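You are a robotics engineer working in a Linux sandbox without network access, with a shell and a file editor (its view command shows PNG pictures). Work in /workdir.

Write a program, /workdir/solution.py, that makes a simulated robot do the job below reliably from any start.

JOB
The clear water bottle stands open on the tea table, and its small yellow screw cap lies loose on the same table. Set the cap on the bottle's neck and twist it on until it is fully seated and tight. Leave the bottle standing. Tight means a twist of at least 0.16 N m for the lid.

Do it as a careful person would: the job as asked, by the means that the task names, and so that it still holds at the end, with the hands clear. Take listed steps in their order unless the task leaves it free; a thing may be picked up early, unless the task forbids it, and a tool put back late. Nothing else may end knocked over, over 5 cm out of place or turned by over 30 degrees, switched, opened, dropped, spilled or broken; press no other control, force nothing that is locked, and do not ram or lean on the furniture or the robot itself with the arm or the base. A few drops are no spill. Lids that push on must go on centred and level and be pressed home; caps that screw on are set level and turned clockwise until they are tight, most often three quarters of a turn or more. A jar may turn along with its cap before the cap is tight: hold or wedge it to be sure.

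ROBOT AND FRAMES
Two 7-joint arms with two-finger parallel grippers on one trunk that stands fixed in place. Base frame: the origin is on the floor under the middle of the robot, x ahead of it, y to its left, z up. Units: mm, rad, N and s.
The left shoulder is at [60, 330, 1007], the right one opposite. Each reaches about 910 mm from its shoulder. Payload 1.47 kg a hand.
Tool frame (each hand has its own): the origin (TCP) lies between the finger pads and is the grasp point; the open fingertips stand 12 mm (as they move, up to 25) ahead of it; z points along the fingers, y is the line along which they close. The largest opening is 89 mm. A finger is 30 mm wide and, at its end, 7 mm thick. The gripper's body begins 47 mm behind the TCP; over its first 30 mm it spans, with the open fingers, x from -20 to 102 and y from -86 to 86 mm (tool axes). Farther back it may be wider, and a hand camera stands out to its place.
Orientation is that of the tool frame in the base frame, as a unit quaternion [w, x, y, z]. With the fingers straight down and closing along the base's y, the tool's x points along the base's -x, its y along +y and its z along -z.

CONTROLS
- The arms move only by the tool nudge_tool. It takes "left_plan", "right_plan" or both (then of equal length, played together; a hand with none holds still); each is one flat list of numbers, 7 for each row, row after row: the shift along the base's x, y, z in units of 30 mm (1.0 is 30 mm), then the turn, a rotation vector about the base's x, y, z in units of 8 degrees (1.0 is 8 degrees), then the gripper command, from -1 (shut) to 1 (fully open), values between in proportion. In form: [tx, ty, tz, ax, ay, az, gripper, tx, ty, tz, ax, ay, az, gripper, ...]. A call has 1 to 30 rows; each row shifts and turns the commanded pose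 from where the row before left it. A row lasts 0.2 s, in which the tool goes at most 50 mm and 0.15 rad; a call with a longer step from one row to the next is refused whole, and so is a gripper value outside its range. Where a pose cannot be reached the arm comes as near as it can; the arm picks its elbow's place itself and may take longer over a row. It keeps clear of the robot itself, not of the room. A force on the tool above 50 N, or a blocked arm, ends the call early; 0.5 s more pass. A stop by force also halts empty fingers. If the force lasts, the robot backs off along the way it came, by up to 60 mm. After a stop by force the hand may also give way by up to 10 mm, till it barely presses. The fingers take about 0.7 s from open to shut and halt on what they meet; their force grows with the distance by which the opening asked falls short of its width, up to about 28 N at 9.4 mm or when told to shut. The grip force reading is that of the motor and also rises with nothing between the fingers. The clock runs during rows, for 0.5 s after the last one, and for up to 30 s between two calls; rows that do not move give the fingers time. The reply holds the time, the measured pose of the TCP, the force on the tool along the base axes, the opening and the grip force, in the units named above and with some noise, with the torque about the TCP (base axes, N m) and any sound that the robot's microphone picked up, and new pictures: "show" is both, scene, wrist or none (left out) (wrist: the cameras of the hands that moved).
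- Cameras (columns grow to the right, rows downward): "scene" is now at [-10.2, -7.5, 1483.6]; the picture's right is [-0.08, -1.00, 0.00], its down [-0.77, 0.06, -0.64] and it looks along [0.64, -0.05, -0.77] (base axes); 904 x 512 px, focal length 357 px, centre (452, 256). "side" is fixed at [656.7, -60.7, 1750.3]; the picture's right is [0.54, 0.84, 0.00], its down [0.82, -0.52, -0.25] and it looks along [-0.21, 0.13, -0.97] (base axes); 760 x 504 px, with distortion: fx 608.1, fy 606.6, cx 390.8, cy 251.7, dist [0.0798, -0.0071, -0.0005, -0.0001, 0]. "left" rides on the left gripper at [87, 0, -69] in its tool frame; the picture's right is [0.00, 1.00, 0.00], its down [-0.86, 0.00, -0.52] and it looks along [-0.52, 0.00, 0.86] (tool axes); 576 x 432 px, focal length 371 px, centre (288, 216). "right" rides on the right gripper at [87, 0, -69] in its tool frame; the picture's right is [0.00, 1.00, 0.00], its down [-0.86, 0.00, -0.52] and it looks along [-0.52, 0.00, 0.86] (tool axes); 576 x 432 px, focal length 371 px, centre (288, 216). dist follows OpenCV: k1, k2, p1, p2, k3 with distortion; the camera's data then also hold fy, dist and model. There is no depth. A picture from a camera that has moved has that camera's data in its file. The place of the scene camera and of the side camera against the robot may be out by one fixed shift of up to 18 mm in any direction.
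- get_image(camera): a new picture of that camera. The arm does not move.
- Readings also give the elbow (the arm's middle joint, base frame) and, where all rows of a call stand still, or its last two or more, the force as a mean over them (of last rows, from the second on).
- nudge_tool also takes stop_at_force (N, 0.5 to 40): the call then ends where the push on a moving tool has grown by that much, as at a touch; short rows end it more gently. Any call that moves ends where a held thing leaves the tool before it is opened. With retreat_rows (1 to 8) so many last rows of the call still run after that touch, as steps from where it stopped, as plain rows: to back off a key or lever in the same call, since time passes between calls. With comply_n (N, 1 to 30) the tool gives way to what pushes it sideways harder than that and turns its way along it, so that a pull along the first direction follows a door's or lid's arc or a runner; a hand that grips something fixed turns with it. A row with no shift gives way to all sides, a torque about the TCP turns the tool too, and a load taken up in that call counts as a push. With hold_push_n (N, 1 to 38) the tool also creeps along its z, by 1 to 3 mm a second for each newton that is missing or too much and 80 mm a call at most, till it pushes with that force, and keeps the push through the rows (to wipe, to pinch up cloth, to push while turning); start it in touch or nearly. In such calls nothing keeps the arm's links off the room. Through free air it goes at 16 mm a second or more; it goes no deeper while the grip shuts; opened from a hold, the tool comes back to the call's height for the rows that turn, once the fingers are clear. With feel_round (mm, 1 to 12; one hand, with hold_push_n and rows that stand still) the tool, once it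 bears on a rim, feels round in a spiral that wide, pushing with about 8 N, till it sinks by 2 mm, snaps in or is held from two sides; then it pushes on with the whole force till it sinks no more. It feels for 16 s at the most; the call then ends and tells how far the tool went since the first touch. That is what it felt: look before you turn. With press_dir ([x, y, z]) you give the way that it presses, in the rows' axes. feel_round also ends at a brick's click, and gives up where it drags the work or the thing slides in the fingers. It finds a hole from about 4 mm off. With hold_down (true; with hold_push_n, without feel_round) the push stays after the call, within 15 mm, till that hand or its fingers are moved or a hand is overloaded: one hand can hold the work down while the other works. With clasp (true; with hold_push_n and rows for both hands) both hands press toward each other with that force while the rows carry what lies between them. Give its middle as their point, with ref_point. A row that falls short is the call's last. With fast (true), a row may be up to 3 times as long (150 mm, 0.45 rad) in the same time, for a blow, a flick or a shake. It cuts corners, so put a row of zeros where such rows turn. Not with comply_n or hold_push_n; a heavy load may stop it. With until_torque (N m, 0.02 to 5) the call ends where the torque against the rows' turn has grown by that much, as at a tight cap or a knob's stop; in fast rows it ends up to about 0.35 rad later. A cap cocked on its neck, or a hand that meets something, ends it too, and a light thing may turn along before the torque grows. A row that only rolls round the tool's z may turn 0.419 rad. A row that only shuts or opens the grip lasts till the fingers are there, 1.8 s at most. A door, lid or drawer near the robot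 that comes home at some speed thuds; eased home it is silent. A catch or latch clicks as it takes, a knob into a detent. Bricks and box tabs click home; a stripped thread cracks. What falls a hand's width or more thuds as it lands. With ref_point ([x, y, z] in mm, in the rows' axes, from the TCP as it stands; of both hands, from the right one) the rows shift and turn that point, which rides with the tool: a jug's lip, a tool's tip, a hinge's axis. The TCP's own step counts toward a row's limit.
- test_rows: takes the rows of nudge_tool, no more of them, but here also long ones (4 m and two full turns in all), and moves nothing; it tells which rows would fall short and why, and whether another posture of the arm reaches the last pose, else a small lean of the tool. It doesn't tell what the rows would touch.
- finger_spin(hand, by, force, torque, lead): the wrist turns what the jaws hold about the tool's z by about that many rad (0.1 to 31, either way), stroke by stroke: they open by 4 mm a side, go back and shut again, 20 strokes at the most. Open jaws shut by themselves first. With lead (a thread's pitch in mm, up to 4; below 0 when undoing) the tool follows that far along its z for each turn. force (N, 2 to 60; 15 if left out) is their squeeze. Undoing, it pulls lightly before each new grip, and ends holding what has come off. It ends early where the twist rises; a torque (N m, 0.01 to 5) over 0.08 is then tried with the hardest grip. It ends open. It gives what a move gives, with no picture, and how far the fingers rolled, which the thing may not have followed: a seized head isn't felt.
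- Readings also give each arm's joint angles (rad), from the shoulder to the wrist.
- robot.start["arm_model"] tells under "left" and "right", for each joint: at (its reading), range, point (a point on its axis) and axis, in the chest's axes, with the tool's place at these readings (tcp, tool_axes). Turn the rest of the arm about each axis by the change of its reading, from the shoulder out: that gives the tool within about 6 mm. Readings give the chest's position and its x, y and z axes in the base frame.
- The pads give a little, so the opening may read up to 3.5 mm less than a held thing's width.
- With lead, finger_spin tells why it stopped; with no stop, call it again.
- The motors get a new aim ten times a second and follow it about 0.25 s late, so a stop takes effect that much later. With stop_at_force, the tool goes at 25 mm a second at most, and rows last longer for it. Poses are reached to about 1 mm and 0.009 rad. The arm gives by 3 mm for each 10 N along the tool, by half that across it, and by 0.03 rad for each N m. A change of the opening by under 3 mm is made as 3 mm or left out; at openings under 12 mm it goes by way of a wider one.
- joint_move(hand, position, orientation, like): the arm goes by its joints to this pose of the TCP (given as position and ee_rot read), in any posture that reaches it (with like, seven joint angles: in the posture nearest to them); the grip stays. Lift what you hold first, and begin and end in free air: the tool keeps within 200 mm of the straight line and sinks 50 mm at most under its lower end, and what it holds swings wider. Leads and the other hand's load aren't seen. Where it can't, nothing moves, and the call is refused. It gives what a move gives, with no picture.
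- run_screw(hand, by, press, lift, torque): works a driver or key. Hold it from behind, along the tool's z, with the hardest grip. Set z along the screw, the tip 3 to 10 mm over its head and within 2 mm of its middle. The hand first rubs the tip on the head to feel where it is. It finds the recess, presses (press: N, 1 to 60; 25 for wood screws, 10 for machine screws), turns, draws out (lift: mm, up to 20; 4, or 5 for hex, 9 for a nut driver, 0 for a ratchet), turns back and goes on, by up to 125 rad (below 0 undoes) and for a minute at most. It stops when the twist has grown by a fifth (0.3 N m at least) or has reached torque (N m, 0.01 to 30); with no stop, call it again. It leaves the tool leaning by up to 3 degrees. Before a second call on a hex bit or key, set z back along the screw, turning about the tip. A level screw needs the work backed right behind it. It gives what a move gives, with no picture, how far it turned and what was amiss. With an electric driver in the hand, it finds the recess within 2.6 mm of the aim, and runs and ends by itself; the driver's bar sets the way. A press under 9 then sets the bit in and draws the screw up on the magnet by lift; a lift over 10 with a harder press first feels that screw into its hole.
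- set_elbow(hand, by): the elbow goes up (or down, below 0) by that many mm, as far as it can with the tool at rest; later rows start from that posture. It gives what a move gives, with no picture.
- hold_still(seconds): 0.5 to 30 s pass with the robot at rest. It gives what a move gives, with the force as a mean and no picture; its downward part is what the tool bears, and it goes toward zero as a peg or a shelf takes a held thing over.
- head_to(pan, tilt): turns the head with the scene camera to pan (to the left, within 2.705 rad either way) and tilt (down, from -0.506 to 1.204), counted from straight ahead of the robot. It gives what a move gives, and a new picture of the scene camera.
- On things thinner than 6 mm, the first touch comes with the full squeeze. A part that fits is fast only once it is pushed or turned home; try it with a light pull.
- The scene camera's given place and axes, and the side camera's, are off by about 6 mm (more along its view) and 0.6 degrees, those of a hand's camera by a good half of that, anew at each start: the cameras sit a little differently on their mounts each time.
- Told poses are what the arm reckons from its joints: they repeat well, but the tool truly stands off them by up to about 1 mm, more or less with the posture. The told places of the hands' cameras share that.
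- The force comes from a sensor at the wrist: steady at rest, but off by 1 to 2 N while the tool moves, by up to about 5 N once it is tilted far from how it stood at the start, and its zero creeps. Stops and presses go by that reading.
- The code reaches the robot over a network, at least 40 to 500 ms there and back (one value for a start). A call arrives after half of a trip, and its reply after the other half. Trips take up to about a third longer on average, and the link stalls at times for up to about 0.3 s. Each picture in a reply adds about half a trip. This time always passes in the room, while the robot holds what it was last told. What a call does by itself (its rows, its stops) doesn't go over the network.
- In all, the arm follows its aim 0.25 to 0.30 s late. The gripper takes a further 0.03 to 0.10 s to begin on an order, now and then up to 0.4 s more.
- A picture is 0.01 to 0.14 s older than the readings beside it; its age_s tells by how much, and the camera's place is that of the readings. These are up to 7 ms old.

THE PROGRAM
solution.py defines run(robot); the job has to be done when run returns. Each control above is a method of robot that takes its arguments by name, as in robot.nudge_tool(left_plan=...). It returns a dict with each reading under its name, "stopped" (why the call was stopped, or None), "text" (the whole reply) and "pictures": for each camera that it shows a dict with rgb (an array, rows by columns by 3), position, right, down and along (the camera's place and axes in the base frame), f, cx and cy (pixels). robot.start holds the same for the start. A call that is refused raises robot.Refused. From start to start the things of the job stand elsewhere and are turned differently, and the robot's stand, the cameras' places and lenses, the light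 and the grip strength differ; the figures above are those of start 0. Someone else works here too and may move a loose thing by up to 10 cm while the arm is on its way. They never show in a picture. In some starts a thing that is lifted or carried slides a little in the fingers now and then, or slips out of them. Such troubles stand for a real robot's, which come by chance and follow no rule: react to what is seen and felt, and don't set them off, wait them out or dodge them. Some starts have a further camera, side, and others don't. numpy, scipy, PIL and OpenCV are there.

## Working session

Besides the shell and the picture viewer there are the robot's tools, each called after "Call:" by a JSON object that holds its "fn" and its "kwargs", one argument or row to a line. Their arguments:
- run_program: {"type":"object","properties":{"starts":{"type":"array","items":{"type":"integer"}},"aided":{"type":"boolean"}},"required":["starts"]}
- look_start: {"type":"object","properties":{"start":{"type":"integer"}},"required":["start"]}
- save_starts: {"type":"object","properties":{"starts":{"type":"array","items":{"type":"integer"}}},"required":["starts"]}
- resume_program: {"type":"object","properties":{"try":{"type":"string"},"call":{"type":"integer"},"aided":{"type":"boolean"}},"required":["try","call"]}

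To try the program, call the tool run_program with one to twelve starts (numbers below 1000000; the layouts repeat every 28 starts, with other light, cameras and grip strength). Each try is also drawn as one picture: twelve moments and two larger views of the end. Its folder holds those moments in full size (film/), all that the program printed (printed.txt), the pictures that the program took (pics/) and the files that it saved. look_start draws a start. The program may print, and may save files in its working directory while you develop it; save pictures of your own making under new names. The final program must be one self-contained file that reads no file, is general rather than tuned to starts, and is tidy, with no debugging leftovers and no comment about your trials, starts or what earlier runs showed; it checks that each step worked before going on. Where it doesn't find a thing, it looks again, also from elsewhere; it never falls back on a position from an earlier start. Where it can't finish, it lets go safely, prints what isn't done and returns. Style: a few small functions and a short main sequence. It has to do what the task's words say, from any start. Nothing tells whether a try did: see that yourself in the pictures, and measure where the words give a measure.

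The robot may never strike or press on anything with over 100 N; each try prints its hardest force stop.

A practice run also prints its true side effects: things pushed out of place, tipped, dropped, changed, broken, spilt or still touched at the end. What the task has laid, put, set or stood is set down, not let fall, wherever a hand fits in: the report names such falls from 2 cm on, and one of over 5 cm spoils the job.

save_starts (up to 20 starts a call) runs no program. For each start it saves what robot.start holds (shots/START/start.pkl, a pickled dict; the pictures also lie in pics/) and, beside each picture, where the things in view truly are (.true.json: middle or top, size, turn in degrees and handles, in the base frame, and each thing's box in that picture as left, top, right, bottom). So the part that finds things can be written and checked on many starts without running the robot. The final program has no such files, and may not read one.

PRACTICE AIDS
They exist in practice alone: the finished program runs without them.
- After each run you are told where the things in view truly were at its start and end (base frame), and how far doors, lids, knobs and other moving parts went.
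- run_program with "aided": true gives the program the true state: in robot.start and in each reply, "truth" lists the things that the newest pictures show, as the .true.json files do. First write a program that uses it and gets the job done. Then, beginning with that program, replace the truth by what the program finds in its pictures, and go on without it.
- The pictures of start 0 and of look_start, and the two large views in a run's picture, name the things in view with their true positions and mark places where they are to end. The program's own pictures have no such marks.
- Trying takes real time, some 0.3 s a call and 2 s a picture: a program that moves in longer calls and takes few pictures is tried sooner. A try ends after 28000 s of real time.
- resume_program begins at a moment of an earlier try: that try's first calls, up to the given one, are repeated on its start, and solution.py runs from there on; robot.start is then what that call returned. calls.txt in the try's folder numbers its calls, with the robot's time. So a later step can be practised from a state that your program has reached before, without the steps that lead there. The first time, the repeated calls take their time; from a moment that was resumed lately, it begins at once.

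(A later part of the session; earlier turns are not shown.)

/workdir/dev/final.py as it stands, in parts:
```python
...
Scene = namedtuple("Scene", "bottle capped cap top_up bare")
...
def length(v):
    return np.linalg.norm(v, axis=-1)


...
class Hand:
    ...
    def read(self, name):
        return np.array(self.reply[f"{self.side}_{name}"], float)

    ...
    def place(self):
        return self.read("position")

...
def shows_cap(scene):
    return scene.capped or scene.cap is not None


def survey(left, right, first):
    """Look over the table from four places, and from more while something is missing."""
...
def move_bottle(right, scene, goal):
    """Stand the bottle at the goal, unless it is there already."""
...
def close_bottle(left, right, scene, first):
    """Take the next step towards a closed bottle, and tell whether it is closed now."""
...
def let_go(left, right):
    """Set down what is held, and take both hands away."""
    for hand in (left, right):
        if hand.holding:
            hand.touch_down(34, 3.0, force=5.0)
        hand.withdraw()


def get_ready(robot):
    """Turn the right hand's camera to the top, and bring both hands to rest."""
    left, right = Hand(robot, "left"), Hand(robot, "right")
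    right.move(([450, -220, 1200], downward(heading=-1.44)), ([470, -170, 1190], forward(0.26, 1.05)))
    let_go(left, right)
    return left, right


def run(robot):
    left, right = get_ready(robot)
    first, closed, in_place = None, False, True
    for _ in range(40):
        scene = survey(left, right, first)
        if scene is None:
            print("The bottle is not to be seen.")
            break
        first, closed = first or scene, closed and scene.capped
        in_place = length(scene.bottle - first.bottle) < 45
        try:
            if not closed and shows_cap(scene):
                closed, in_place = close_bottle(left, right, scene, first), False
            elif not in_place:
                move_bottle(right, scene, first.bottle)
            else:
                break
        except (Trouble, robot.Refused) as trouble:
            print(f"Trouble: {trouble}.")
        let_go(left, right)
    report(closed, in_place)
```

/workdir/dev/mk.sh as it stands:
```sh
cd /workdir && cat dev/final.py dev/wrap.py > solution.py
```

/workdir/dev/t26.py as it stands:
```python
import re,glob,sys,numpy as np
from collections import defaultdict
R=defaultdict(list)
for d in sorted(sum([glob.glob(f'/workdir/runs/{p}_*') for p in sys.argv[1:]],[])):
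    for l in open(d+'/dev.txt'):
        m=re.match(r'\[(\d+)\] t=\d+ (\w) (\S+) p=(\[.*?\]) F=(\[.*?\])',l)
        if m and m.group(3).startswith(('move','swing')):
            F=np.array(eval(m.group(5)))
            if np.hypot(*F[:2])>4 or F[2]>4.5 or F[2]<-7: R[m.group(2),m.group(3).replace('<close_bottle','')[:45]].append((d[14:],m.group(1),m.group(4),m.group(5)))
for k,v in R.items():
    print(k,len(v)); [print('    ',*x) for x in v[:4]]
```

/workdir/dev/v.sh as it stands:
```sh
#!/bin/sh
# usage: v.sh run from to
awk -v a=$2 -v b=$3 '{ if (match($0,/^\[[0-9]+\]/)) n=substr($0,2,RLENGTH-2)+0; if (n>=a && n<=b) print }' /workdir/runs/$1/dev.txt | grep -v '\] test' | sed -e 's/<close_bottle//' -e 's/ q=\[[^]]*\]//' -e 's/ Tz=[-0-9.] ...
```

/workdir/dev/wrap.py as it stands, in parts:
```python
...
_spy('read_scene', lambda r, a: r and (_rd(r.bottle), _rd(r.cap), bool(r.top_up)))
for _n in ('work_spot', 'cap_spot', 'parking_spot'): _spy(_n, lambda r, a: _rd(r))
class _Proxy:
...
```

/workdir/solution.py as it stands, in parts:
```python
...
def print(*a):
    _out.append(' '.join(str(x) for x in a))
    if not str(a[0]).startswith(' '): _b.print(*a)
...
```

```bash
cd /workdir; python3 - <<'E'
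s=open('dev/final.py').read()
i=s.index('def run(robot):')
s=s[:i]+'''def run(robot):
    left, right = get_ready(robot)
    first, closed = None, False
    for _ in range(40):
        scene = survey(left, right, first)
        if scene is None:
            print("The bottle is not to be seen.")
            break
        first, closed = first or scene, closed and scene.capped
        try:
            if not closed and shows_cap(scene):
                closed = close_bottle(left, right, scene, first)
            elif length(scene.bottle - first.bottle) > 45:
                move_bottle(right, scene, first.bottle)
            else:
                print("Done: the cap is seated and tight, and the bottle stands in its place." if closed
                      else "Not done: the cap is not to be seen, so the bottle is still open.")
                return
        except (Trouble, robot.Refused) as trouble:
            print(f"Trouble: {trouble}.")
        let_go(left, right)
    print("Not done:", "the bottle is not back in its place." if closed else "the cap is not screwed on.")
'''
open('dev/final.py','w').write(s)
E
diff dev/final.py dev/final_v7.py; sh dev/mk.sh; python3 -c "import ast;ast.parse(open('solution.py').read())"; python3 dev/t26.py 028 | cut -c1-150 | head -60; sh dev/v.sh 028_start132 45 100 170 | grep -v "rest<\|survey"
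```

```text
29,30c29,30
< # The cap is None unless it is seen on the table; bare marks the cells of GRID that are free table.
< Scene = namedtuple("Scene", "bottle capped cap top_up bare")
---
> # The cap is None once it is on the neck; bare marks the cells of GRID that are free table.
> Scene = namedtuple("Scene", "bottle cap top_up bare")
306c306
<     """What the pictures show, or None if the bottle is missing from them."""
---
>     """What the pictures show, or None if the bottle or the cap is missing from them."""
308,310d307
<     capped = bottle is not None
<     if not capped:
<         bottle, cap = find(pics, BAND, RING), find(pics, CAP, TABLE)
312c309,311
<         return None
---
>         bottle, cap = find(pics, BAND, RING), find(pics, CAP, TABLE)
>         if bottle is None or cap is None:
>             return None
315,319c314
<     return Scene(bottle, capped, cap, cap is None or lies_top_up(pics, cap), bare)
< 
< 
< def shows_cap(scene):
<     return scene.capped or scene.cap is not None
---
>     return Scene(bottle, cap, cap is None or lies_top_up(pics, cap), bare)
336,339c331,334
<         scene = read_scene(pics, first) if len(pics) >= 4 else None
<         if scene and shows_cap(scene):
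<             break
<     return scene
---
>         scene = len(pics) >= 4 and read_scene(pics, first)
>         if scene:
>             return scene
>     return None
367c362
<         return in_reach(xy, "left") & in_reach(xy, "right") & (scene.capped or clear_of(xy, scene.cap))
---
>         return in_reach(xy, "left") & in_reach(xy, "right") & (scene.cap is None or clear_of(xy, scene.cap))
427c422
<     bottle, top = scene.bottle, CAPPED if scene.capped else BAND
---
>     bottle, top = scene.bottle, CAPPED if scene.cap is None else BAND
571c566
<     if not scene.capped and (goal is None or not scene.top_up):
---
>     if scene.cap is not None and (goal is None or not scene.top_up):
575c570
<     screw_cap(left, right, reach_over(left, goal) if scene.capped else set_cap(left, goal, scene.cap))
---
>     screw_cap(left, right, reach_over(left, goal) if scene.cap is None else set_cap(left, goal, scene.cap))
601c596
<             print("The bottle is not to be seen.")
---
>             print("The bottle or the cap is not to be seen.")
603c598,601
<         first, closed = first or scene, closed and scene.capped
---
>         first, closed = first or scene, closed and scene.cap is None
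>         if closed and length(scene.bottle - first.bottle) < 45:
>             print("Done: the cap is seated and tight, and the bottle stands in its place.")
>             return
605,607c603
<             if not closed and shows_cap(scene):
<                 closed = close_bottle(left, right, scene, first)
<             elif length(scene.bottle - first.bottle) > 45:
---
>             if closed:
610,612c606
<                 print("Done: the cap is seated and tight, and the bottle stands in its place." if closed
<                       else "Not done: the cap is not to be seen, so the bottle is still open.")
<                 return
---
>                 closed = close_bottle(left, right, scene, first)
[45] t=83 l move<go<grip_cap<set_cap p=[722.7, 53.7, 882.1] F=[-0.1, -0.1, 1.1] w=55.0  
[46] pic7 left look<grip_cap<set_cap []
   locate [720.5, 53.4, 800.0]
[47] t=85 l move<go<grip_cap<set_cap p=[719.5, 53.7, 859.2] F=[-0.1, 0.1, 0.3] w=55.0  
[48] t=89 l touch_down<grip_cap<set_cap p=[719.8, 53.7, 824.3] F=[0.0, 0.0, 1.1] w=55.0 stopped in row 17 (left hand): the force on the tool changed by as much as was ask
[49] t=90 l move<go<rise<grip_cap<set_cap p=[719.5, 54.1, 826.4] F=[0.0, -0.1, 0.1] w=55.0  
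[50] t=92 l grip<grip_cap<set_cap p=[719.6, 53.9, 827.4] F=[0.1, 0.0, 0.0] w=31.6  
[51] t=94 l move<go<set_cap p=[714.8, 79.3, 1009.1] F=[0.1, -0.2, -0.2] w=0.0 stopped in row 8 (left hand): the held thing left the tool; the commanded pose is now the me
Trouble: stopped in row 8 (left hand): the held thing left the tool; the commanded pose is now the measured one.
[52] t=96 l grip<withdraw<let_go p=[714.8, 79.4, 1009.5] F=[-0.1, -0.1, 0.2] w=54.2  
[53] t=97 l move<withdraw<let_go p=[701.0, 76.7, 1073.6] F=[0.1, 0.1, 0.3] w=55.0  left hand out of reach, approached as far as the arm can: row 4 (row 4: the arm is stre
   read_scene ([685.3, 206.7], [767.8, 22.4], True)
   work_spot [685.3, 206.7]
[77] t=140 l grip<grip_cap<set_cap p=[340.4, 330.7, 1260.4] F=[0.2, -0.1, 0.0] w=55.0  
[78] t=144 l move<go<grip_cap<set_cap p=[768.2, 21.8, 883.8] F=[0.2, -0.3, 1.9] w=55.0  
[79] pic12 left look<grip_cap<set_cap []
   locate [767.9, 20.9, 800.0]
[80] t=146 l move<go<grip_cap<set_cap p=[767.1, 21.1, 857.9] F=[0.2, 0.0, 0.5] w=54.2  
[81] t=150 l touch_down<grip_cap<set_cap p=[767.2, 21.0, 825.5] F=[0.1, 0.3, 0.9] w=54.2 stopped in row 15 (left hand): the force on the tool changed by as much as was as
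[82] t=151 l move<go<rise<grip_cap<set_cap p=[767.1, 21.2, 828.4] F=[0.1, -0.1, 0.6] w=54.2  
[83] t=153 l grip<grip_cap<set_cap p=[767.1, 21.2, 828.2] F=[0.1, 0.0, 0.5] w=31.2  
[84] t=156 l move<go<set_cap p=[712.9, 142.7, 1067.3] F=[0.1, 0.1, 0.2] w=31.2  
[85] pic13 left look<seek_neck<set_cap []
   locate [685.1, 204.4, 999.5]
[86] t=158 l move<go<seek_neck<set_cap p=[686.6, 204.6, 1074.6] F=[0.1, 0.1, 0.1] w=31.2  
[87] pic14 left look<seek_neck<set_cap []
   locate [684.8, 205.4, 999.5]
   locate [689.2, 208.0, 1043.7]
[88] t=160 l move<go<seek_neck<set_cap p=[686.1, 203.3, 1044.7] F=[0.0, 0.2, 0.4] w=31.2  
[89] t=162 l touch_down<seek_neck<set_cap p=[686.0, 203.1, 1041.2] F=[0.0, 0.0, 0.9] w=31.2 stopped in row 6 (left hand): the force on the tool changed by as much as was 
[90] t=163 l move<go<seek_neck<set_cap p=[685.1, 203.2, 1044.5] F=[0.1, 0.1, 0.3] w=31.2  
[91] t=165 l touch_down<seek_neck<set_cap p=[685.3, 203.2, 1041.2] F=[0.0, 0.2, 0.7] w=31.2 stopped in row 6 (left hand): the force on the tool changed by as much as was 
[92] t=166 l move<go<seek_neck<set_cap p=[687.8, 203.3, 1044.4] F=[0.1, 0.1, 0.3] w=31.2  
[93] t=169 l touch_down<seek_neck<set_cap p=[687.8, 203.6, 1034.7] F=[-0.4, 0.2, 0.7] w=31.2 stopped in row 12 (left hand): the force on the tool changed by as much as wa
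[94] t=170 l grip<seek_neck<set_cap p=[687.8, 203.6, 1034.7] F=[0.3, 0.0, 0.2] w=55.4  
[95] t=172 l move<go<inspect<screw_cap p=[686.5, 205.9, 1032.3] F=[0.2, 0.0, 0.1] w=55.4  
[96] pic15 left look<inspect<screw_cap []
   locate [684.9, 205.9, 999.5]
   gap 3.0
[97] t=178 l move<go<inspect<screw_cap p=[684.3, 206.0, 1032.2] F=[0.3, 0.0, 0.3] w=55.4  
[98] pic16 left look<inspect<screw_cap []
   locate [687.5, 200.5, 999.5]
   gap 2.7
[99] t=182 r move<go<screw_cap p=[595.1, 125.7, 887.7] F=[2.0, 1.0, 0.3] w=88.9  
[100] t=184 r move<go<grip_bottle<screw_cap p=[685.8, 203.1, 872.2] F=[1.8, 0.2, 0.3] w=88.9  
```

View /workdir/runs/028_start132/film.png

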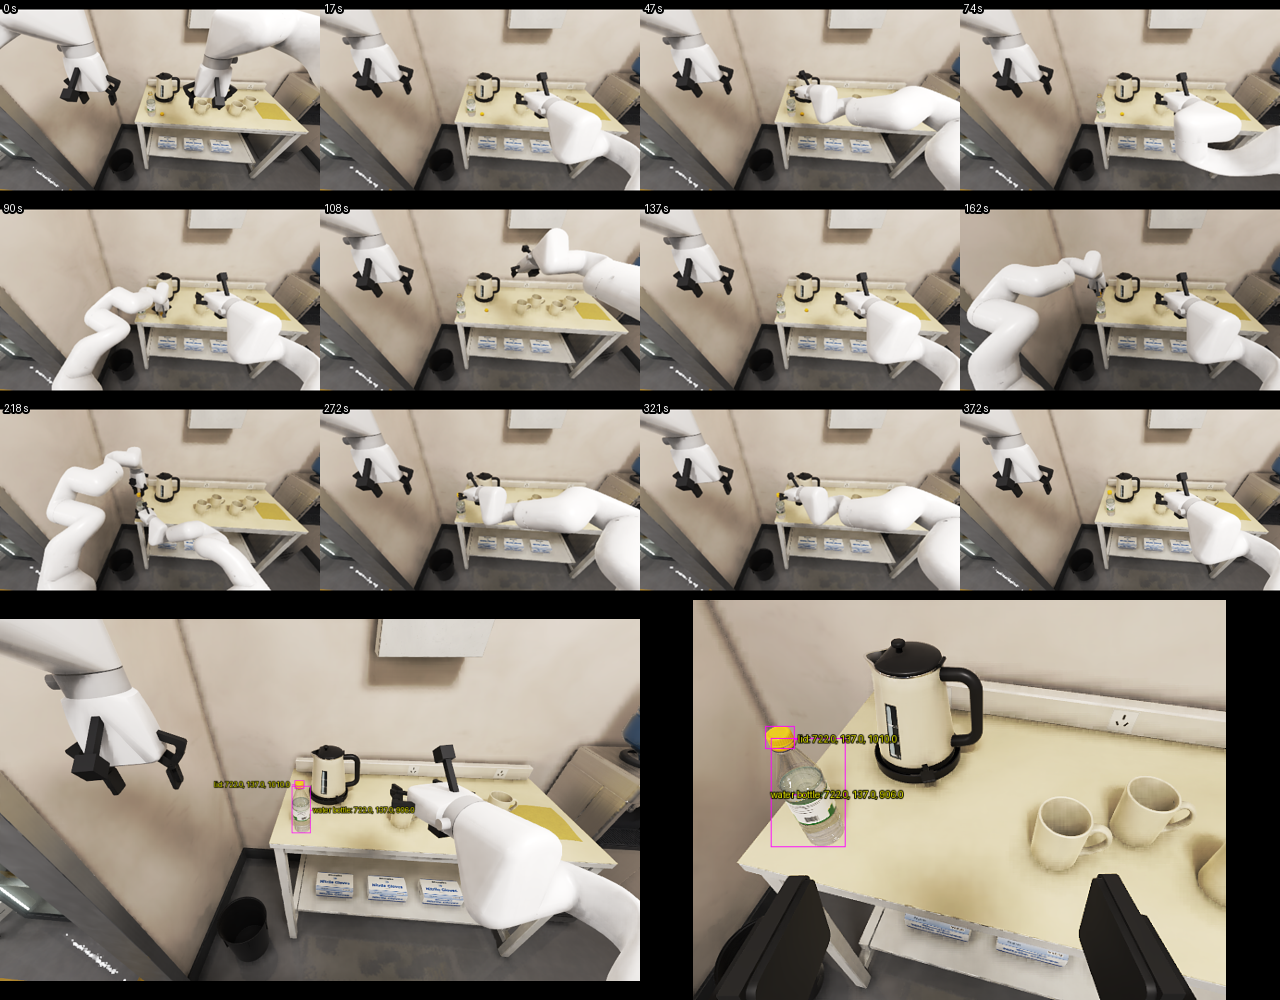

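Call:
{"fn": "run_program", "kwargs": {
  "starts": [134]
}}

```text
start 134: the program ran to its end; ended at 305 s after 199 calls; force stops 0; side effects: none; picture: runs/029_start134/film.png
truly, at the start (base frame, mm): water bottle middle [793.0, -137.0, 906.0], turned 148.0 degrees
truly, at the end (base frame, mm): water bottle middle [795.0, -137.0, 906.0], turned 149.0 degrees; lid middle [795.0, -137.0, 1010.0], turned 72.0 degrees
truly, parts that move: kettle lid turns from 0 (shut) to 82 (open) degrees: -0 at the start, -0 to -0 on the way, -0 at the end; kettle switch turns from 0 (shut) to 14 (open) degrees: 0 at the start, 0 to 0 on the way, 0 at the end
Trouble: the bottle slid in the fingers.
Done: the cap is seated and tight, and the bottle stands in its place.
```

```bash
cd /workdir; cat > dev/exp_lost.py <<'E'

_survey, _close, _n = survey, close_bottle, []
def survey(left, right, first):
    return _survey(left, right, first) if first else Scene(np.array([793., -137]), False, np.array([718., 1]), True, None)
def close_bottle(*a):
    _n.append(1)
    return _close(*a) if len(_n) > 1 else False
def get_ready(robot):
    left, right = Hand(robot, "left"), Hand(robot, "right")
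    let_go(left, right)
    return left, right
E
cat dev/final.py dev/exp_lost.py > solution.py; sed -e "s/for _n in (/for _nn in (/; s/_spy(_n,/_spy(_nn,/" dev/wrap.py >> solution.py; sed -n 68,74p runs/028_start134/calls.txt | cut -c1-150
```

```text
68 96.8 s nudge_tool
69 97.5 s nudge_tool
70 99.1 s nudge_tool
71 101.8 s nudge_tool
72 103.6 s nudge_tool
73 105.5 s nudge_tool
74 109.1 s nudge_tool
```

Call:
{"fn": "resume_program", "kwargs": {
  "try": "028_start134",
  "call": 72
}}

```text
start 134: the program ran to its end; ended at 380 s after 106 calls; force stops 0; side effects: water bottle/cap on the floor; picture: runs/030_start134/film.png
truly, at the start (base frame, mm): water bottle middle [793.0, -137.0, 906.0], turned 148.0 degrees
truly, at the end (base frame, mm): water bottle middle [795.0, -136.0, 906.0], turned 149.0 degrees
truly, parts that move: kettle lid turns from 0 (shut) to 82 (open) degrees: -0 at the start, -0 to -0 on the way, -0 at the end; kettle switch turns from 0 (shut) to 14 (open) degrees: 0 at the start, 0 to 0 on the way, 0 at the end
Not done: the cap is not to be seen, so the bottle is still open.
```

```bash
cd /workdir; cp dev/final.py dev/final_v8.py; cp dev/final.py solution.py; md5sum solution.py; wc -l solution.py; python3 -m pyflakes solution.py 2>&1 | head; grep -n "open(\|pickle\|truth" solution.py; sed -n 300,342p solution.py
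```

```text
cf3f65fbd3c436ec964295df56ba4a29  solution.py
616 solution.py
python3.13: No module named pyflakes
    parts = sample(parts, project(pic, at(GRID, TABLE)), order=0)
    votes = np.bincount(parts[length(GRID - seed) < 90], minlength=2)
    return (parts == 1 + votes[1:].argmax()) & votes[1:].any()


def read_scene(pics, first):
    """What the pictures show, or None if the bottle is missing from them."""
    bottle, cap = find(pics, CAPPED, RING), None
    capped = bottle is not None
    if not capped:
        bottle, cap = find(pics, BAND, RING), find(pics, CAP, TABLE)
    if bottle is None:
        return None
    seed = next(p for p in (first and first.cap, cap, bottle) if p is not None)
    bare = np.any([bare_table(p, seed) for p in pics], 0) | (length(GRID - bottle) < 45)
    return Scene(bottle, capped, cap, cap is None or lies_top_up(pics, cap), bare)


def shows_cap(scene):
    return scene.capped or scene.cap is not None


def survey(left, right, first):
    """Look over the table from four places, and from more while something is missing."""
    views = [(right, ([640, -170, 1200], forward(0.26, 0.87))),
             (left, ([400, 150, 1220], downward())),
             (left, ([550, 150, 1180], downward())),
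             (right, ([560, -60, 1180], forward(0.6, 0.5))),
             (right, ([480, -260, 1200], forward(0.0, 0.7))),
             (right, ([700, -30, 1200], forward(0.6, 0.87))),
             (left, ([560, 260, 1180], downward(0.3)))]
    pics = [right.look()]
    for hand, pose in views:
        hand.move(pose)
        pics.append(hand.look())
        hand.rest()
        scene = read_scene(pics, first) if len(pics) >= 4 else None
        if scene and shows_cap(scene):
            break
    return scene


# ---------------------------------------------------------------- planning
```

Call:
{"fn": "run_program", "kwargs": {
  "starts": [136,137,138,139,140,141,142,143,144,145,146,147]
}}

```text
start 136: the program ran to its end; ended at 294 s after 161 calls; force stops 0; side effects: none; picture: runs/031_start136/film.png
truly, at the start (base frame, mm): water bottle middle [749.0, -117.0, 906.0], turned -5.0 degrees
truly, at the end (base frame, mm): water bottle middle [748.0, -117.0, 906.0], turned 0.0 degrees; lid middle [748.0, -117.0, 1010.0], turned 81.0 degrees; mug middle [730.0, -320.0, 847.0], turned -90.0 degrees
truly, parts that move: kettle lid turns from 0 (shut) to 82 (open) degrees: -0 at the start, -0 to -0 on the way, -0 at the end; kettle switch turns from 0 (shut) to 14 (open) degrees: 0 at the start, 0 to 0 on the way, 0 at the end
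Done: the cap is seated and tight, and the bottle stands in its place.

start 137: the program ran to its end; ended at 291 s after 177 calls; force stops 0; side effects: none; picture: runs/031_start137/film.png
truly, at the start (base frame, mm): water bottle middle [812.0, -152.0, 906.0], turned -148.0 degrees
truly, at the end (base frame, mm): water bottle middle [816.0, -146.0, 906.0], turned -151.0 degrees; lid middle [816.0, -146.0, 1010.0], turned 60.0 degrees; mug middle [730.0, -270.0, 847.0], turned -90.0 degrees
truly, parts that move: kettle lid turns from 0 (shut) to 82 (open) degrees: -0 at the start, -0 to -0 on the way, -0 at the end; kettle switch turns from 0 (shut) to 14 (open) degrees: 0 at the start, 0 to 0 on the way, 0 at the end
Done: the cap is seated and tight, and the bottle stands in its place.

start 138: the program ran to its end; ended at 301 s after 179 calls; force stops 0; side effects: none; picture: runs/031_start138/film.png
truly, at the start (base frame, mm): water bottle middle [637.0, -188.0, 906.0], turned 93.0 degrees
truly, at the end (base frame, mm): water bottle middle [641.0, -190.0, 906.0], turned 88.0 degrees; lid middle [641.0, -190.0, 1010.0], turned 66.0 degrees; mug middle [730.0, -270.0, 847.0], turned -90.0 degrees
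truly, parts that move: kettle lid turns from 0 (shut) to 82 (open) degrees: -0 at the start, -0 to -0 on the way, -0 at the end; kettle switch turns from 0 (shut) to 14 (open) degrees: 0 at the start, 0 to 0 on the way, 0 at the end
Done: the cap is seated and tight, and the bottle stands in its place.

start 139: the program ran to its end; ended at 296 s after 191 calls; force stops 0; side effects: none; picture: runs/031_start139/film.png
truly, at the start (base frame, mm): water bottle middle [871.0, -255.0, 906.0], turned 73.0 degrees
truly, at the end (base frame, mm): water bottle middle [875.0, -256.0, 906.0], turned 80.0 degrees; lid middle [875.0, -256.0, 1010.0], turned 60.0 degrees
truly, parts that move: kettle lid turns from 0 (shut) to 82 (open) degrees: -0 at the start, -0 to -0 on the way, -0 at the end; kettle switch turns from 0 (shut) to 14 (open) degrees: 0 at the start, 0 to 0 on the way, 0 at the end
Done: the cap is seated and tight, and the bottle stands in its place.

start 140: the program ran to its end; ended at 375 s after 230 calls; force stops 0; side effects: spilled 4 ml or g; something was spilt; picture: runs/031_start140/film.png
truly, at the start (base frame, mm): water bottle middle [708.0, -49.0, 906.0], turned -85.0 degrees
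truly, at the end (base frame, mm): water bottle middle [708.0, -51.0, 906.0], turned -82.0 degrees; lid middle [708.0, -51.0, 1010.0], turned 77.0 degrees; mug middle [730.0, -270.0, 847.0], turned -90.0 degrees
truly, parts that move: kettle lid turns from 0 (shut) to 82 (open) degrees: -0 at the start, -0 to -0 on the way, -0 at the end; kettle switch turns from 0 (shut) to 14 (open) degrees: 0 at the start, 0 to 0 on the way, 0 at the end
Trouble: the bottle found nothing to stand on.
Done: the cap is seated and tight, and the bottle stands in its place.

start 141: the program ran to its end; ended at 314 s after 159 calls; force stops 0; side effects: none; picture: runs/031_start141/film.png
truly, at the start (base frame, mm): water bottle middle [668.0, -29.0, 906.0], turned -39.0 degrees
truly, at the end (base frame, mm): water bottle middle [668.0, -32.0, 906.0], turned -40.0 degrees; lid middle [668.0, -32.0, 1010.0], turned 82.0 degrees
truly, parts that move: kettle lid turns from 0 (shut) to 82 (open) degrees: -0 at the start, -0 to -0 on the way, -0 at the end; kettle switch turns from 0 (shut) to 14 (open) degrees: 0 at the start, 0 to 0 on the way, 0 at the end
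Done: the cap is seated and tight, and the bottle stands in its place.

start 142: the program ran to its end; ended at 241 s after 142 calls; force stops 0; side effects: none; picture: runs/031_start142/film.png
truly, at the start (base frame, mm): water bottle middle [625.0, 63.0, 906.0], turned 88.0 degrees
truly, at the end (base frame, mm): water bottle middle [625.0, 63.0, 906.0], turned 82.0 degrees; lid middle [625.0, 63.0, 1010.0], turned 86.0 degrees; mug middle [730.0, -320.0, 847.0], turned -90.0 degrees
truly, parts that move: kettle lid turns from 0 (shut) to 82 (open) degrees: -0 at the start, -0 to -0 on the way, -0 at the end; kettle switch turns from 0 (shut) to 14 (open) degrees: 0 at the start, 0 to 0 on the way, 0 at the end
Done: the cap is seated and tight, and the bottle stands in its place.

start 143: the program ran to its end; ended at 283 s after 173 calls; force stops 0; side effects: none; picture: runs/031_start143/film.png
truly, at the start (base frame, mm): water bottle middle [754.0, -188.0, 906.0], turned 39.0 degrees
truly, at the end (base frame, mm): water bottle middle [754.0, -187.0, 906.0], turned 37.0 degrees; lid middle [754.0, -187.0, 1010.0], turned 65.0 degrees; mug middle [730.0, -320.0, 847.0], turned -90.0 degrees
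truly, parts that move: kettle lid turns from 0 (shut) to 82 (open) degrees: -0 at the start, -0 to -0 on the way, -0 at the end; kettle switch turns from 0 (shut) to 14 (open) degrees: 0 at the start, 0 to 0 on the way, 0 at the end
Done: the cap is seated and tight, and the bottle stands in its place.

start 144: the program ran to its end; ended at 281 s after 179 calls; force stops 0; side effects: none; picture: runs/031_start144/film.png
truly, at the start (base frame, mm): water bottle middle [740.0, -127.0, 906.0], turned 17.0 degrees
truly, at the end (base frame, mm): water bottle middle [742.0, -126.0, 906.0], turned 16.0 degrees; lid middle [742.0, -126.0, 1010.0], turned 72.0 degrees
truly, parts that move: kettle lid turns from 0 (shut) to 82 (open) degrees: -0 at the start, -0 to -0 on the way, -0 at the end; kettle switch turns from 0 (shut) to 14 (open) degrees: 0 at the start, 0 to 0 on the way, 0 at the end
Done: the cap is seated and tight, and the bottle stands in its place.

start 145: the program ran to its end; ended at 300 s after 183 calls; force stops 0; side effects: none; picture: runs/031_start145/film.png
truly, at the start (base frame, mm): water bottle middle [814.0, -120.0, 906.0], turned -9.0 degrees; lid middle [570.0, 100.0, 806.0], turned 0.0 degrees; mug middle [630.0, -220.0, 847.0], turned -90.0 degrees
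truly, at the end (base frame, mm): water bottle middle [814.0, -118.0, 906.0], turned -6.0 degrees; mug middle [630.0, -220.0, 847.0], turned -90.0 degrees; lid middle [814.0, -118.0, 1010.0], turned 61.0 degrees; mug middle [710.0, -350.0, 847.0], turned -90.0 degrees
truly, parts that move: kettle lid turns from 0 (shut) to 82 (open) degrees: -0 at the start, -0 to -0 on the way, -0 at the end; kettle switch turns from 0 (shut) to 14 (open) degrees: 0 at the start, 0 to 0 on the way, 0 at the end
Done: the cap is seated and tight, and the bottle stands in its place.

start 146: the program ran to its end; ended at 281 s after 141 calls; force stops 0; side effects: none; picture: runs/031_start146/film.png
truly, at the start (base frame, mm): water bottle middle [723.0, 121.0, 906.0], turned 105.0 degrees
truly, at the end (base frame, mm): water bottle middle [722.0, 126.0, 906.0], turned 109.0 degrees; lid middle [722.0, 126.0, 1010.0], turned 90.0 degrees; mug middle [730.0, -270.0, 847.0], turned -90.0 degrees
truly, parts that move: kettle lid turns from 0 (shut) to 82 (open) degrees: -0 at the start, -0 to -0 on the way, -0 at the end; kettle switch turns from 0 (shut) to 14 (open) degrees: 0 at the start, 0 to 0 on the way, 0 at the end
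Done: the cap is seated and tight, and the bottle stands in its place.

start 147: the program ran to its end; ended at 315 s after 181 calls; force stops 0; side effects: none; picture: runs/031_start147/film.png
truly, at the start (base frame, mm): water bottle middle [628.0, -177.0, 906.0], turned -145.0 degrees
truly, at the end (base frame, mm): water bottle middle [628.0, -178.0, 906.0], turned -149.0 degrees; lid middle [628.0, -178.0, 1010.0], turned 62.0 degrees; mug middle [730.0, -220.0, 847.0], turned -90.0 degrees
truly, parts that move: kettle lid turns from 0 (shut) to 82 (open) degrees: -0 at the start, -0 to -0 on the way, -0 at the end; kettle switch turns from 0 (shut) to 14 (open) degrees: 0 at the start, 0 to 0 on the way, 0 at the end
Done: the cap is seated and tight, and the bottle stands in its place.
```

View /workdir/runs/031_start140/film.png

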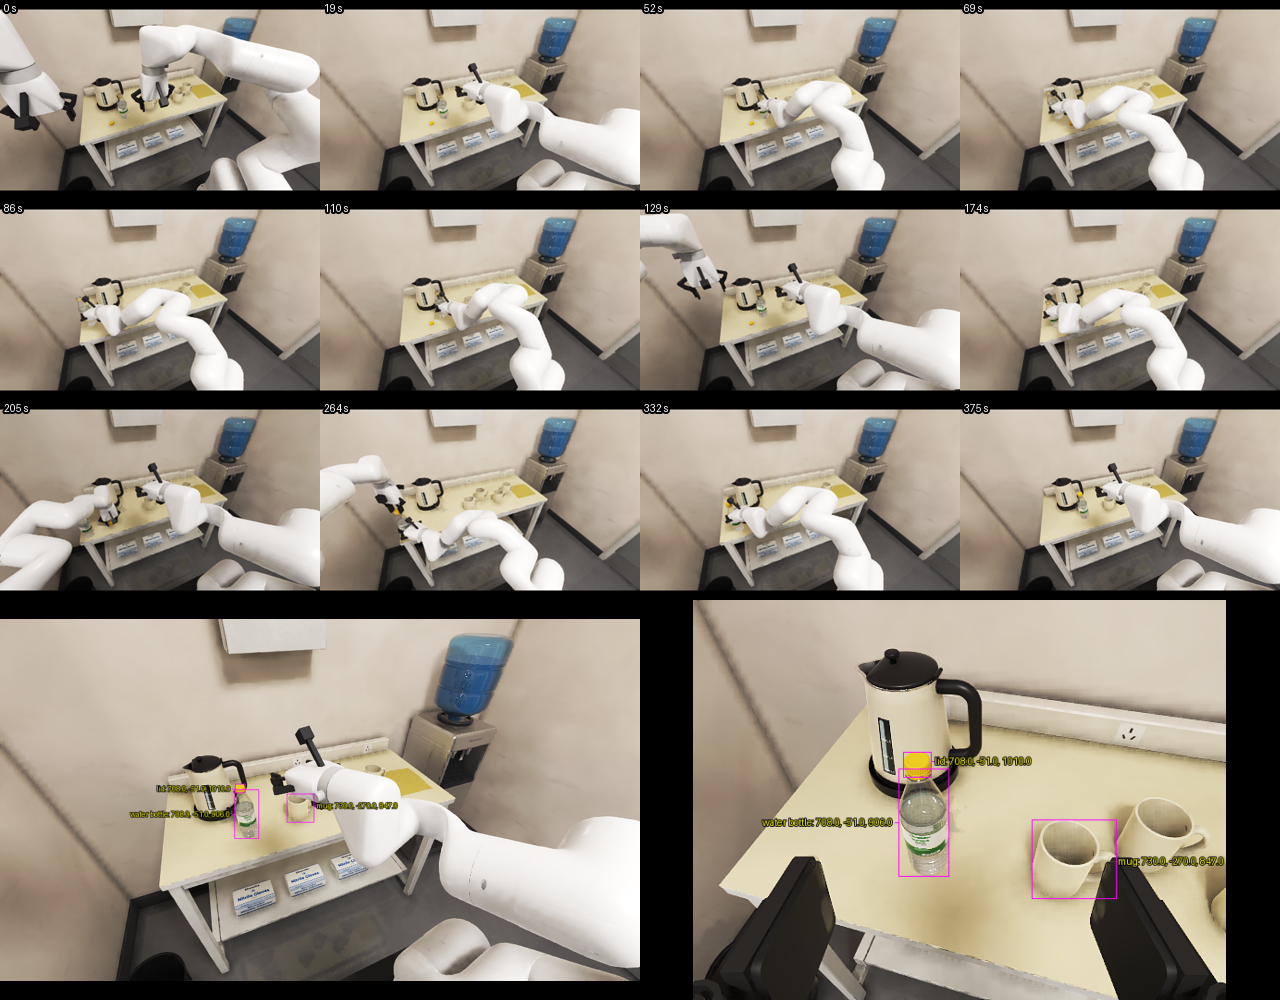

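```bash
cd /workdir; ls runs/031_start140 runs/031_start140/pics runs/031_start140/film; sed -n 1,90p runs/031_start140/calls.txt | tr '\n' ';' | sed 's/nudge_tool/n/g'
```

```text
runs/031_start140:
calls.txt
film
film.png
pics
printed.txt
solution.py

runs/031_start140/film:
00_0s.png
01_19s.png
02_52s.png
03_69s.png
04_86s.png
05_110s.png
06_129s.png
07_174s.png
08_205s.png
09_264s.png
10_332s.png
11_375s.png

runs/031_start140/pics:
000_left.json
000_left.png
000_right.json
000_right.png
000_scene.json
000_scene.png
000_side.json
000_side.png
008_right.json
008_right.png
010_right.json
010_right.png
015_left.json
015_left.png
020_left.json
020_left.png
027_right.json
027_right.png
029_right.json
029_right.png
031_right.json
031_right.png
096_right.json
096_right.png
098_right.json
098_right.png
103_left.json
103_left.png
108_left.json
108_left.png
114_right.json
114_right.png
116_right.json
116_right.png
118_right.json
118_right.png
155_left.json
155_left.png
162_left.json
162_left.png
164_left.json
164_left.png
170_left.json
170_left.png
172_left.json
172_left.png
179_left.json
179_left.png
185_left.json
185_left.png
187_left.json
187_left.png
198_right.json
198_right.png
200_right.json
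200_right.png
205_left.json
205_left.png
209_left.json
209_left.png
215_right.json
215_right.png
217_right.json
217_right.png
219_right.json
219_right.png
253_right.json
253_right.png
255_right.json
255_right.png
259_left.json
259_left.png
264_left.json
264_left.png
1 5.7 s n;2 8.1 s n;3 10.3 s joint_move;4 12.3 s n;5 13.9 s joint_move;6 14.0 s get_image;7 15.9 s n;8 16.0 s get_image;9 18.8 s n;10 19.7 s joint_move;11 21.6 s n;12 21.7 s get_image;13 23.5 s n;14 24.4 s joint_move;15 26.7 s n;16 26.8 s get_image;17 29.3 s n;18 30.2 s joint_move;19 45.2 s joint_move;20 46.0 s n;21 46.2 s get_image;22 47.9 s n;23 48.0 s get_image;24 49.5 s n;25 49.7 s get_image;26 51.6 s n;27 53.9 s n;28 55.4 s n;29 56.5 s n;30 57.7 s n;31 58.8 s n;32 60.2 s n;33 61.3 s n;34 62.5 s n;35 63.6 s n;36 64.6 s n;37 65.5 s n;38 66.5 s n;39 67.6 s n;40 68.7 s n;41 69.9 s n;42 71.1 s n;43 72.2 s n;44 73.3 s n;45 74.3 s n;46 75.4 s n;47 76.5 s n;48 77.6 s n;49 80.3 s n;50 81.6 s n;51 82.7 s n;52 83.9 s n;53 85.1 s n;54 86.2 s n;55 87.4 s n;56 88.5 s n;57 89.6 s n;58 90.8 s n;59 92.1 s n;60 93.1 s n;61 94.3 s n;62 95.2 s n;63 96.3 s n;64 97.3 s n;65 98.8 s n;66 100.1 s n;67 101.1 s n;68 102.1 s n;69 103.2 s n;70 105.9 s n;71 106.8 s n;72 107.7 s joint_move;73 109.7 s n;74 111.2 s n;75 114.1 s n;76 116.0 s n;77 117.2 s joint_move;78 117.3 s get_image;79 119.1 s n;80 119.2 s get_image;81 121.0 s n;82 122.2 s joint_move;83 123.9 s n;84 124.0 s get_image;85 125.8 s n;86 126.7 s joint_move;87 129.1 s n;88 129.2 s get_image;89 132.4 s n;90 134.0 s joint_move;
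```

```bash
cd /workdir; cat > dev/probe.py <<'E'
def run(robot):
    s = robot.start
    print([l for l in s["text"].split("\n") if not l.startswith(("left_", "chest", "head", "right_elbow"))])
    p = robot.get_image(camera="right")
    print([(t['name'], t['centre'], t.get('tilt')) for t in p.get('truth') or []])
E
cp dev/probe.py solution.py
```

```text
(no output)
```

Call:
{"fn": "resume_program", "kwargs": {
  "try": "031_start140",
  "call": 48,
  "aided": true
}}

```text
start 140: the program ran to its end; ended at 78 s after 1 calls; force stops 0; side effects: spilled 4 ml or g; water bottle was pushed out of place; water bottle is still touched; something was spilt; picture: runs/032_start140/film.png
truly, at the start (base frame, mm): water bottle middle [708.0, -49.0, 906.0], turned -85.0 degrees
truly, at the end (base frame, mm): water bottle middle [644.0, 214.0, 948.0], turned -61.0 degrees; lid middle [670.0, 50.0, 806.0], turned 0.0 degrees; kettle switch middle [813.0, -7.0, 838.0], turned to 0.0 degrees (shut 0.0, open 14.0); kettle lid middle [911.0, 45.0, 1015.0], turned to -0.0 degrees (shut 0.0, open 82.0); kettle middle [910.0, 17.0, 914.0], turned -90.0 degrees; kettle base middle [910.0, 48.0, 811.0], turned -90.0 degrees
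truly, parts that move: kettle lid turns from 0 (shut) to 82 (open) degrees: -0 at the start, -0 to -0 on the way, -0 at the end; kettle switch turns from 0 (shut) to 14 (open) degrees: 0 at the start, 0 to 0 on the way, 0 at the end
['time_s: 77.6', 'right_position: [624.8, 195.4, 949.4]', 'right_ee_rot: [-0.196, 0.786, 0.307, 0.5]', 'right_contact_force: [0.2, -0.9, -3.8]', 'right_ft_torque: [-0.05, 0.11, 0.11]', 'right_gripper_width: 60.0', 'right_finger_force: 23.4', 'right_joint angles: [0.73, 0.719, 0.042, 1.707, 0.066, -0.417, -0.079]', "right joints allow a turn about the tool's z of: [6.109, -6.109]"]
[('water bottle', [645.0, 214.0, 948.0], 5), ('lid', [670.0, 50.0, 806.0], 0), ('kettle switch', [813.0, -7.0, 838.0], None), ('kettle lid', [911.0, 45.0, 1015.0], None), ('kettle', [910.0, 17.0, 914.0], 0), ('kettle base', [910.0, 48.0, 811.0], 0)]
```

Call:
{"fn": "resume_program", "kwargs": {
  "try": "031_start140",
  "call": 49,
  "aided": true
}}

```text
start 140: the program ran to its end; ended at 81 s after 1 calls; force stops 0; side effects: spilled 4 ml or g; water bottle was pushed out of place; water bottle is still touched; something was spilt; picture: runs/033_start140/film.png
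truly, at the start (base frame, mm): water bottle middle [708.0, -49.0, 906.0], turned -85.0 degrees
truly, at the end (base frame, mm): water bottle middle [644.0, 215.0, 920.0], turned -61.0 degrees; lid middle [670.0, 50.0, 806.0], turned 0.0 degrees; kettle switch middle [813.0, -7.0, 838.0], turned to 0.0 degrees (shut 0.0, open 14.0); kettle middle [910.0, 17.0, 914.0], turned -90.0 degrees; kettle lid middle [911.0, 45.0, 1015.0], turned to -0.0 degrees (shut 0.0, open 82.0); kettle base middle [910.0, 48.0, 811.0], turned -90.0 degrees
truly, parts that move: kettle switch turns from 0 (shut) to 14 (open) degrees: 0 at the start, 0 to 0 on the way, 0 at the end; kettle lid turns from 0 (shut) to 82 (open) degrees: -0 at the start, -0 to -0 on the way, -0 at the end
['time_s: 80.3', 'right_position: [623.9, 195.9, 921.2]', 'right_ee_rot: [-0.196, 0.786, 0.307, 0.499]', 'right_contact_force: [0.1, -0.6, -4.2]', 'right_ft_torque: [-0.05, 0.07, 0.06]', 'right_gripper_width: 60.0', 'right_finger_force: 23.4', 'right_joint angles: [0.728, 0.778, 0.049, 1.698, 0.061, -0.469, -0.077]', "right joints allow a turn about the tool's z of: [5.934, -5.934]"]
[('water bottle', [644.0, 215.0, 919.0], 5), ('lid', [670.0, 50.0, 806.0], 0), ('kettle switch', [813.0, -7.0, 838.0], None), ('kettle', [910.0, 17.0, 914.0], 0), ('kettle lid', [911.0, 45.0, 1015.0], None), ('kettle base', [910.0, 48.0, 811.0], 0)]
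```

Call:
{"fn": "resume_program", "kwargs": {
  "try": "031_start140",
  "call": 70,
  "aided": true
}}

```text
start 140: the program ran to its end; ended at 106 s after 1 calls; force stops 0; side effects: spilled 4 ml or g; water bottle is still touched; something was spilt; picture: runs/034_start140/film.png
truly, at the start (base frame, mm): water bottle middle [708.0, -49.0, 906.0], turned -85.0 degrees
truly, at the end (base frame, mm): water bottle middle [734.0, -38.0, 917.0], turned -81.0 degrees; kettle switch middle [813.0, -7.0, 838.0], turned to 0.0 degrees (shut 0.0, open 14.0); lid middle [670.0, 50.0, 806.0], turned 0.0 degrees; kettle middle [910.0, 17.0, 914.0], turned -90.0 degrees; mug middle [730.0, -270.0, 847.0], turned -90.0 degrees; kettle lid middle [911.0, 45.0, 1015.0], turned to -0.0 degrees (shut 0.0, open 82.0); kettle base middle [910.0, 48.0, 811.0], turned -90.0 degrees; mug middle [810.0, -400.0, 847.0], turned -90.0 degrees
truly, parts that move: kettle switch turns from 0 (shut) to 14 (open) degrees: 0 at the start, 0 to 0 on the way, 0 at the end; kettle lid turns from 0 (shut) to 82 (open) degrees: -0 at the start, -0 to -0 on the way, -0 at the end
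['time_s: 105.9', 'right_position: [709.2, -49.1, 921.8]', 'right_ee_rot: [-0.11, 0.827, 0.173, 0.524]', 'right_contact_force: [0.4, -1.2, -3.8]', 'right_ft_torque: [0.0, 0.14, 0.17]', 'right_gripper_width: 60.0', 'right_finger_force: 23.4', 'right_joint angles: [0.391, 0.618, 0.023, 1.997, 0.005, -0.604, -0.017]', "right joints allow a turn about the tool's z of: [5.585, -5.585]"]
[('water bottle', [734.0, -38.0, 917.0], 6), ('kettle switch', [813.0, -7.0, 838.0], None), ('lid', [670.0, 50.0, 806.0], 0), ('kettle', [910.0, 17.0, 914.0], 0), ('mug', [730.0, -270.0, 847.0], 0), ('kettle lid', [911.0, 45.0, 1015.0], None), ('kettle base', [910.0, 48.0, 811.0], 0), ('mug', [810.0, -400.0, 847.0], 0)]
```

Call:
{"fn": "resume_program", "kwargs": {
  "try": "031_start140",
  "call": 73,
  "aided": true
}}

```text
start 140: the program ran to its end; ended at 110 s after 1 calls; force stops 0; side effects: spilled 4 ml or g; water bottle is still touched; something was spilt; picture: runs/035_start140/film.png
truly, at the start (base frame, mm): water bottle middle [708.0, -49.0, 906.0], turned -85.0 degrees
truly, at the end (base frame, mm): water bottle middle [735.0, -38.0, 908.0], turned -81.0 degrees; kettle switch middle [813.0, -7.0, 838.0], turned to 0.0 degrees (shut 0.0, open 14.0); lid middle [670.0, 50.0, 806.0], turned 0.0 degrees; kettle middle [910.0, 17.0, 914.0], turned -90.0 degrees; mug middle [730.0, -270.0, 847.0], turned -90.0 degrees; kettle base middle [910.0, 48.0, 811.0], turned -90.0 degrees; kettle lid middle [911.0, 45.0, 1015.0], turned to -0.0 degrees (shut 0.0, open 82.0); mug middle [810.0, -400.0, 847.0], turned -90.0 degrees
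truly, parts that move: kettle switch turns from 0 (shut) to 14 (open) degrees: 0 at the start, 0 to 0 on the way, 0 at the end; kettle lid turns from 0 (shut) to 82 (open) degrees: -0 at the start, -0 to -0 on the way, -0 at the end
['time_s: 109.7', 'right_position: [709.8, -49.0, 910.0]', 'right_ee_rot: [-0.11, 0.825, 0.172, 0.527]', 'right_contact_force: [0.5, -0.8, -1.8]', 'right_ft_torque: [0.04, -0.01, 0.11]', 'right_gripper_width: 60.0', 'right_finger_force: 23.4', 'right_joint angles: [0.389, 0.653, 0.023, 1.988, 0.005, -0.639, -0.017]', "right joints allow a turn about the tool's z of: [5.411, -5.411]", "stopped in row 7 (right hand): the force on the tool changed by as much as was asked; the commanded pose now lies on the row's line, as far along as the tool got"]
[('water bottle', [735.0, -38.0, 908.0], 5), ('kettle switch', [813.0, -7.0, 838.0], None), ('lid', [670.0, 50.0, 806.0], 0), ('kettle', [910.0, 17.0, 914.0], 0), ('mug', [730.0, -270.0, 847.0], 0), ('kettle base', [910.0, 48.0, 811.0], 0), ('kettle lid', [911.0, 45.0, 1015.0], None), ('mug', [810.0, -400.0, 847.0], 0)]
```

Call:
{"fn": "resume_program", "kwargs": {
  "try": "031_start140",
  "call": 76,
  "aided": true
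}}

```text
start 140: the program ran to its end; ended at 116 s after 1 calls; force stops 0; side effects: spilled 4 ml or g; something was spilt; picture: runs/036_start140/film.png
truly, at the start (base frame, mm): water bottle middle [708.0, -49.0, 906.0], turned -85.0 degrees
truly, at the end (base frame, mm): water bottle middle [730.0, -43.0, 906.0], turned -83.0 degrees; mug middle [730.0, -270.0, 847.0], turned -90.0 degrees
truly, parts that move: kettle switch turns from 0 (shut) to 14 (open) degrees: 0 at the start, 0 to 0 on the way, 0 at the end; kettle lid turns from 0 (shut) to 82 (open) degrees: -0 at the start, -0 to -0 on the way, -0 at the end
['time_s: 116.0', 'right_position: [469.7, -169.8, 1179.8]', 'right_ee_rot: [-0.075, 0.799, 0.104, 0.588]', 'right_contact_force: [0.4, -0.9, 0.2]', 'right_ft_torque: [0.01, 0.02, 0.14]', 'right_gripper_width: 88.8', 'right_finger_force: 0.1', 'right_joint angles: [0.141, -0.766, 0.312, 2.745, 0.339, -0.122, -0.099]', "right joints allow a turn about the tool's z of: [4.014, -4.363]"]
[('water bottle', [730.0, -43.0, 906.0], 0), ('mug', [730.0, -270.0, 847.0], 0)]
```

Call:
{"fn": "resume_program", "kwargs": {
  "try": "031_start140",
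  "call": 28,
  "aided": true
}}

```text
start 140: the program ran to its end; ended at 56 s after 1 calls; force stops 0; side effects: water bottle is still touched; picture: runs/037_start140/film.png
truly, at the start (base frame, mm): water bottle middle [708.0, -49.0, 906.0], turned -85.0 degrees
truly, at the end (base frame, mm): water bottle middle [708.0, -49.0, 907.0], turned -86.0 degrees; kettle switch middle [813.0, -7.0, 838.0], turned to 0.0 degrees (shut 0.0, open 14.0); lid middle [670.0, 50.0, 806.0], turned 0.0 degrees; kettle middle [910.0, 17.0, 914.0], turned -90.0 degrees; mug middle [730.0, -270.0, 847.0], turned -90.0 degrees; kettle lid middle [911.0, 45.0, 1015.0], turned to -0.0 degrees (shut 0.0, open 82.0); kettle base middle [910.0, 48.0, 811.0], turned -90.0 degrees; mug middle [810.0, -400.0, 847.0], turned -90.0 degrees
truly, parts that move: kettle lid turns from 0 (shut) to 82 (open) degrees: -0 at the start, -0 to -0 on the way, -0 at the end; kettle switch turns from 0 (shut) to 14 (open) degrees: 0 at the start, 0 to 0 on the way, 0 at the end
['time_s: 55.4', 'right_position: [709.6, -48.8, 932.2]', 'right_ee_rot: [-0.108, 0.827, 0.169, 0.525]', 'right_contact_force: [0.3, -0.7, 0.5]', 'right_mean force: [0.16, -0.6, 0.37]', 'right_ft_torque: [0.04, -0.04, 0.13]', 'right_gripper_width: 60.9', 'right_finger_force: 23.4', 'right_joint angles: [0.407, 0.593, 0.005, 1.998, 0.012, -0.581, -0.009]', "right joints allow a turn about the tool's z of: [5.585, -5.585]"]
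[('water bottle', [708.0, -49.0, 906.0], 0), ('kettle switch', [813.0, -7.0, 838.0], None), ('lid', [670.0, 50.0, 806.0], 0), ('kettle', [910.0, 17.0, 914.0], 0), ('mug', [730.0, -270.0, 847.0], 0), ('kettle lid', [911.0, 45.0, 1015.0], None), ('kettle base', [910.0, 48.0, 811.0], 0), ('mug', [810.0, -400.0, 847.0], 0)]
```

Call:
{"fn": "resume_program", "kwargs": {
  "try": "031_start140",
  "call": 31,
  "aided": true
}}

```text
start 140: the program ran to its end; ended at 59 s after 1 calls; force stops 0; side effects: water bottle is still touched; picture: runs/038_start140/film.png
truly, at the start (base frame, mm): water bottle middle [708.0, -49.0, 906.0], turned -85.0 degrees
truly, at the end (base frame, mm): water bottle middle [699.0, -26.0, 924.0], turned -80.0 degrees; kettle switch middle [813.0, -7.0, 838.0], turned to 0.0 degrees (shut 0.0, open 14.0); lid middle [670.0, 50.0, 806.0], turned 0.0 degrees; kettle middle [910.0, 17.0, 914.0], turned -90.0 degrees; kettle lid middle [911.0, 45.0, 1015.0], turned to -0.0 degrees (shut 0.0, open 82.0); mug middle [730.0, -270.0, 847.0], turned -90.0 degrees; kettle base middle [910.0, 48.0, 811.0], turned -90.0 degrees; mug middle [810.0, -400.0, 847.0], turned -90.0 degrees
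truly, parts that move: kettle switch turns from 0 (shut) to 14 (open) degrees: 0 at the start, 0 to 0 on the way, 0 at the end; kettle lid turns from 0 (shut) to 82 (open) degrees: -0 at the start, -0 to -0 on the way, -0 at the end
['time_s: 58.7', 'right_position: [700.0, -24.8, 950.0]', 'right_ee_rot: [-0.121, 0.822, 0.189, 0.523]', 'right_contact_force: [-0.1, -1.1, -3.6]', 'right_ft_torque: [0.02, 0.04, 0.14]', 'right_gripper_width: 60.0', 'right_finger_force: 21.8', 'right_joint angles: [0.419, 0.555, 0.028, 2.0, -0.007, -0.546, -0.012]', "right joints allow a turn about the tool's z of: [5.585, -5.585]"]
[('water bottle', [698.0, -25.0, 924.0], 0), ('kettle switch', [813.0, -7.0, 838.0], None), ('lid', [670.0, 50.0, 806.0], 0), ('kettle', [910.0, 17.0, 914.0], 0), ('kettle lid', [911.0, 45.0, 1015.0], None), ('mug', [730.0, -270.0, 847.0], 0), ('kettle base', [910.0, 48.0, 811.0], 0), ('mug', [810.0, -400.0, 847.0], 0)]
```

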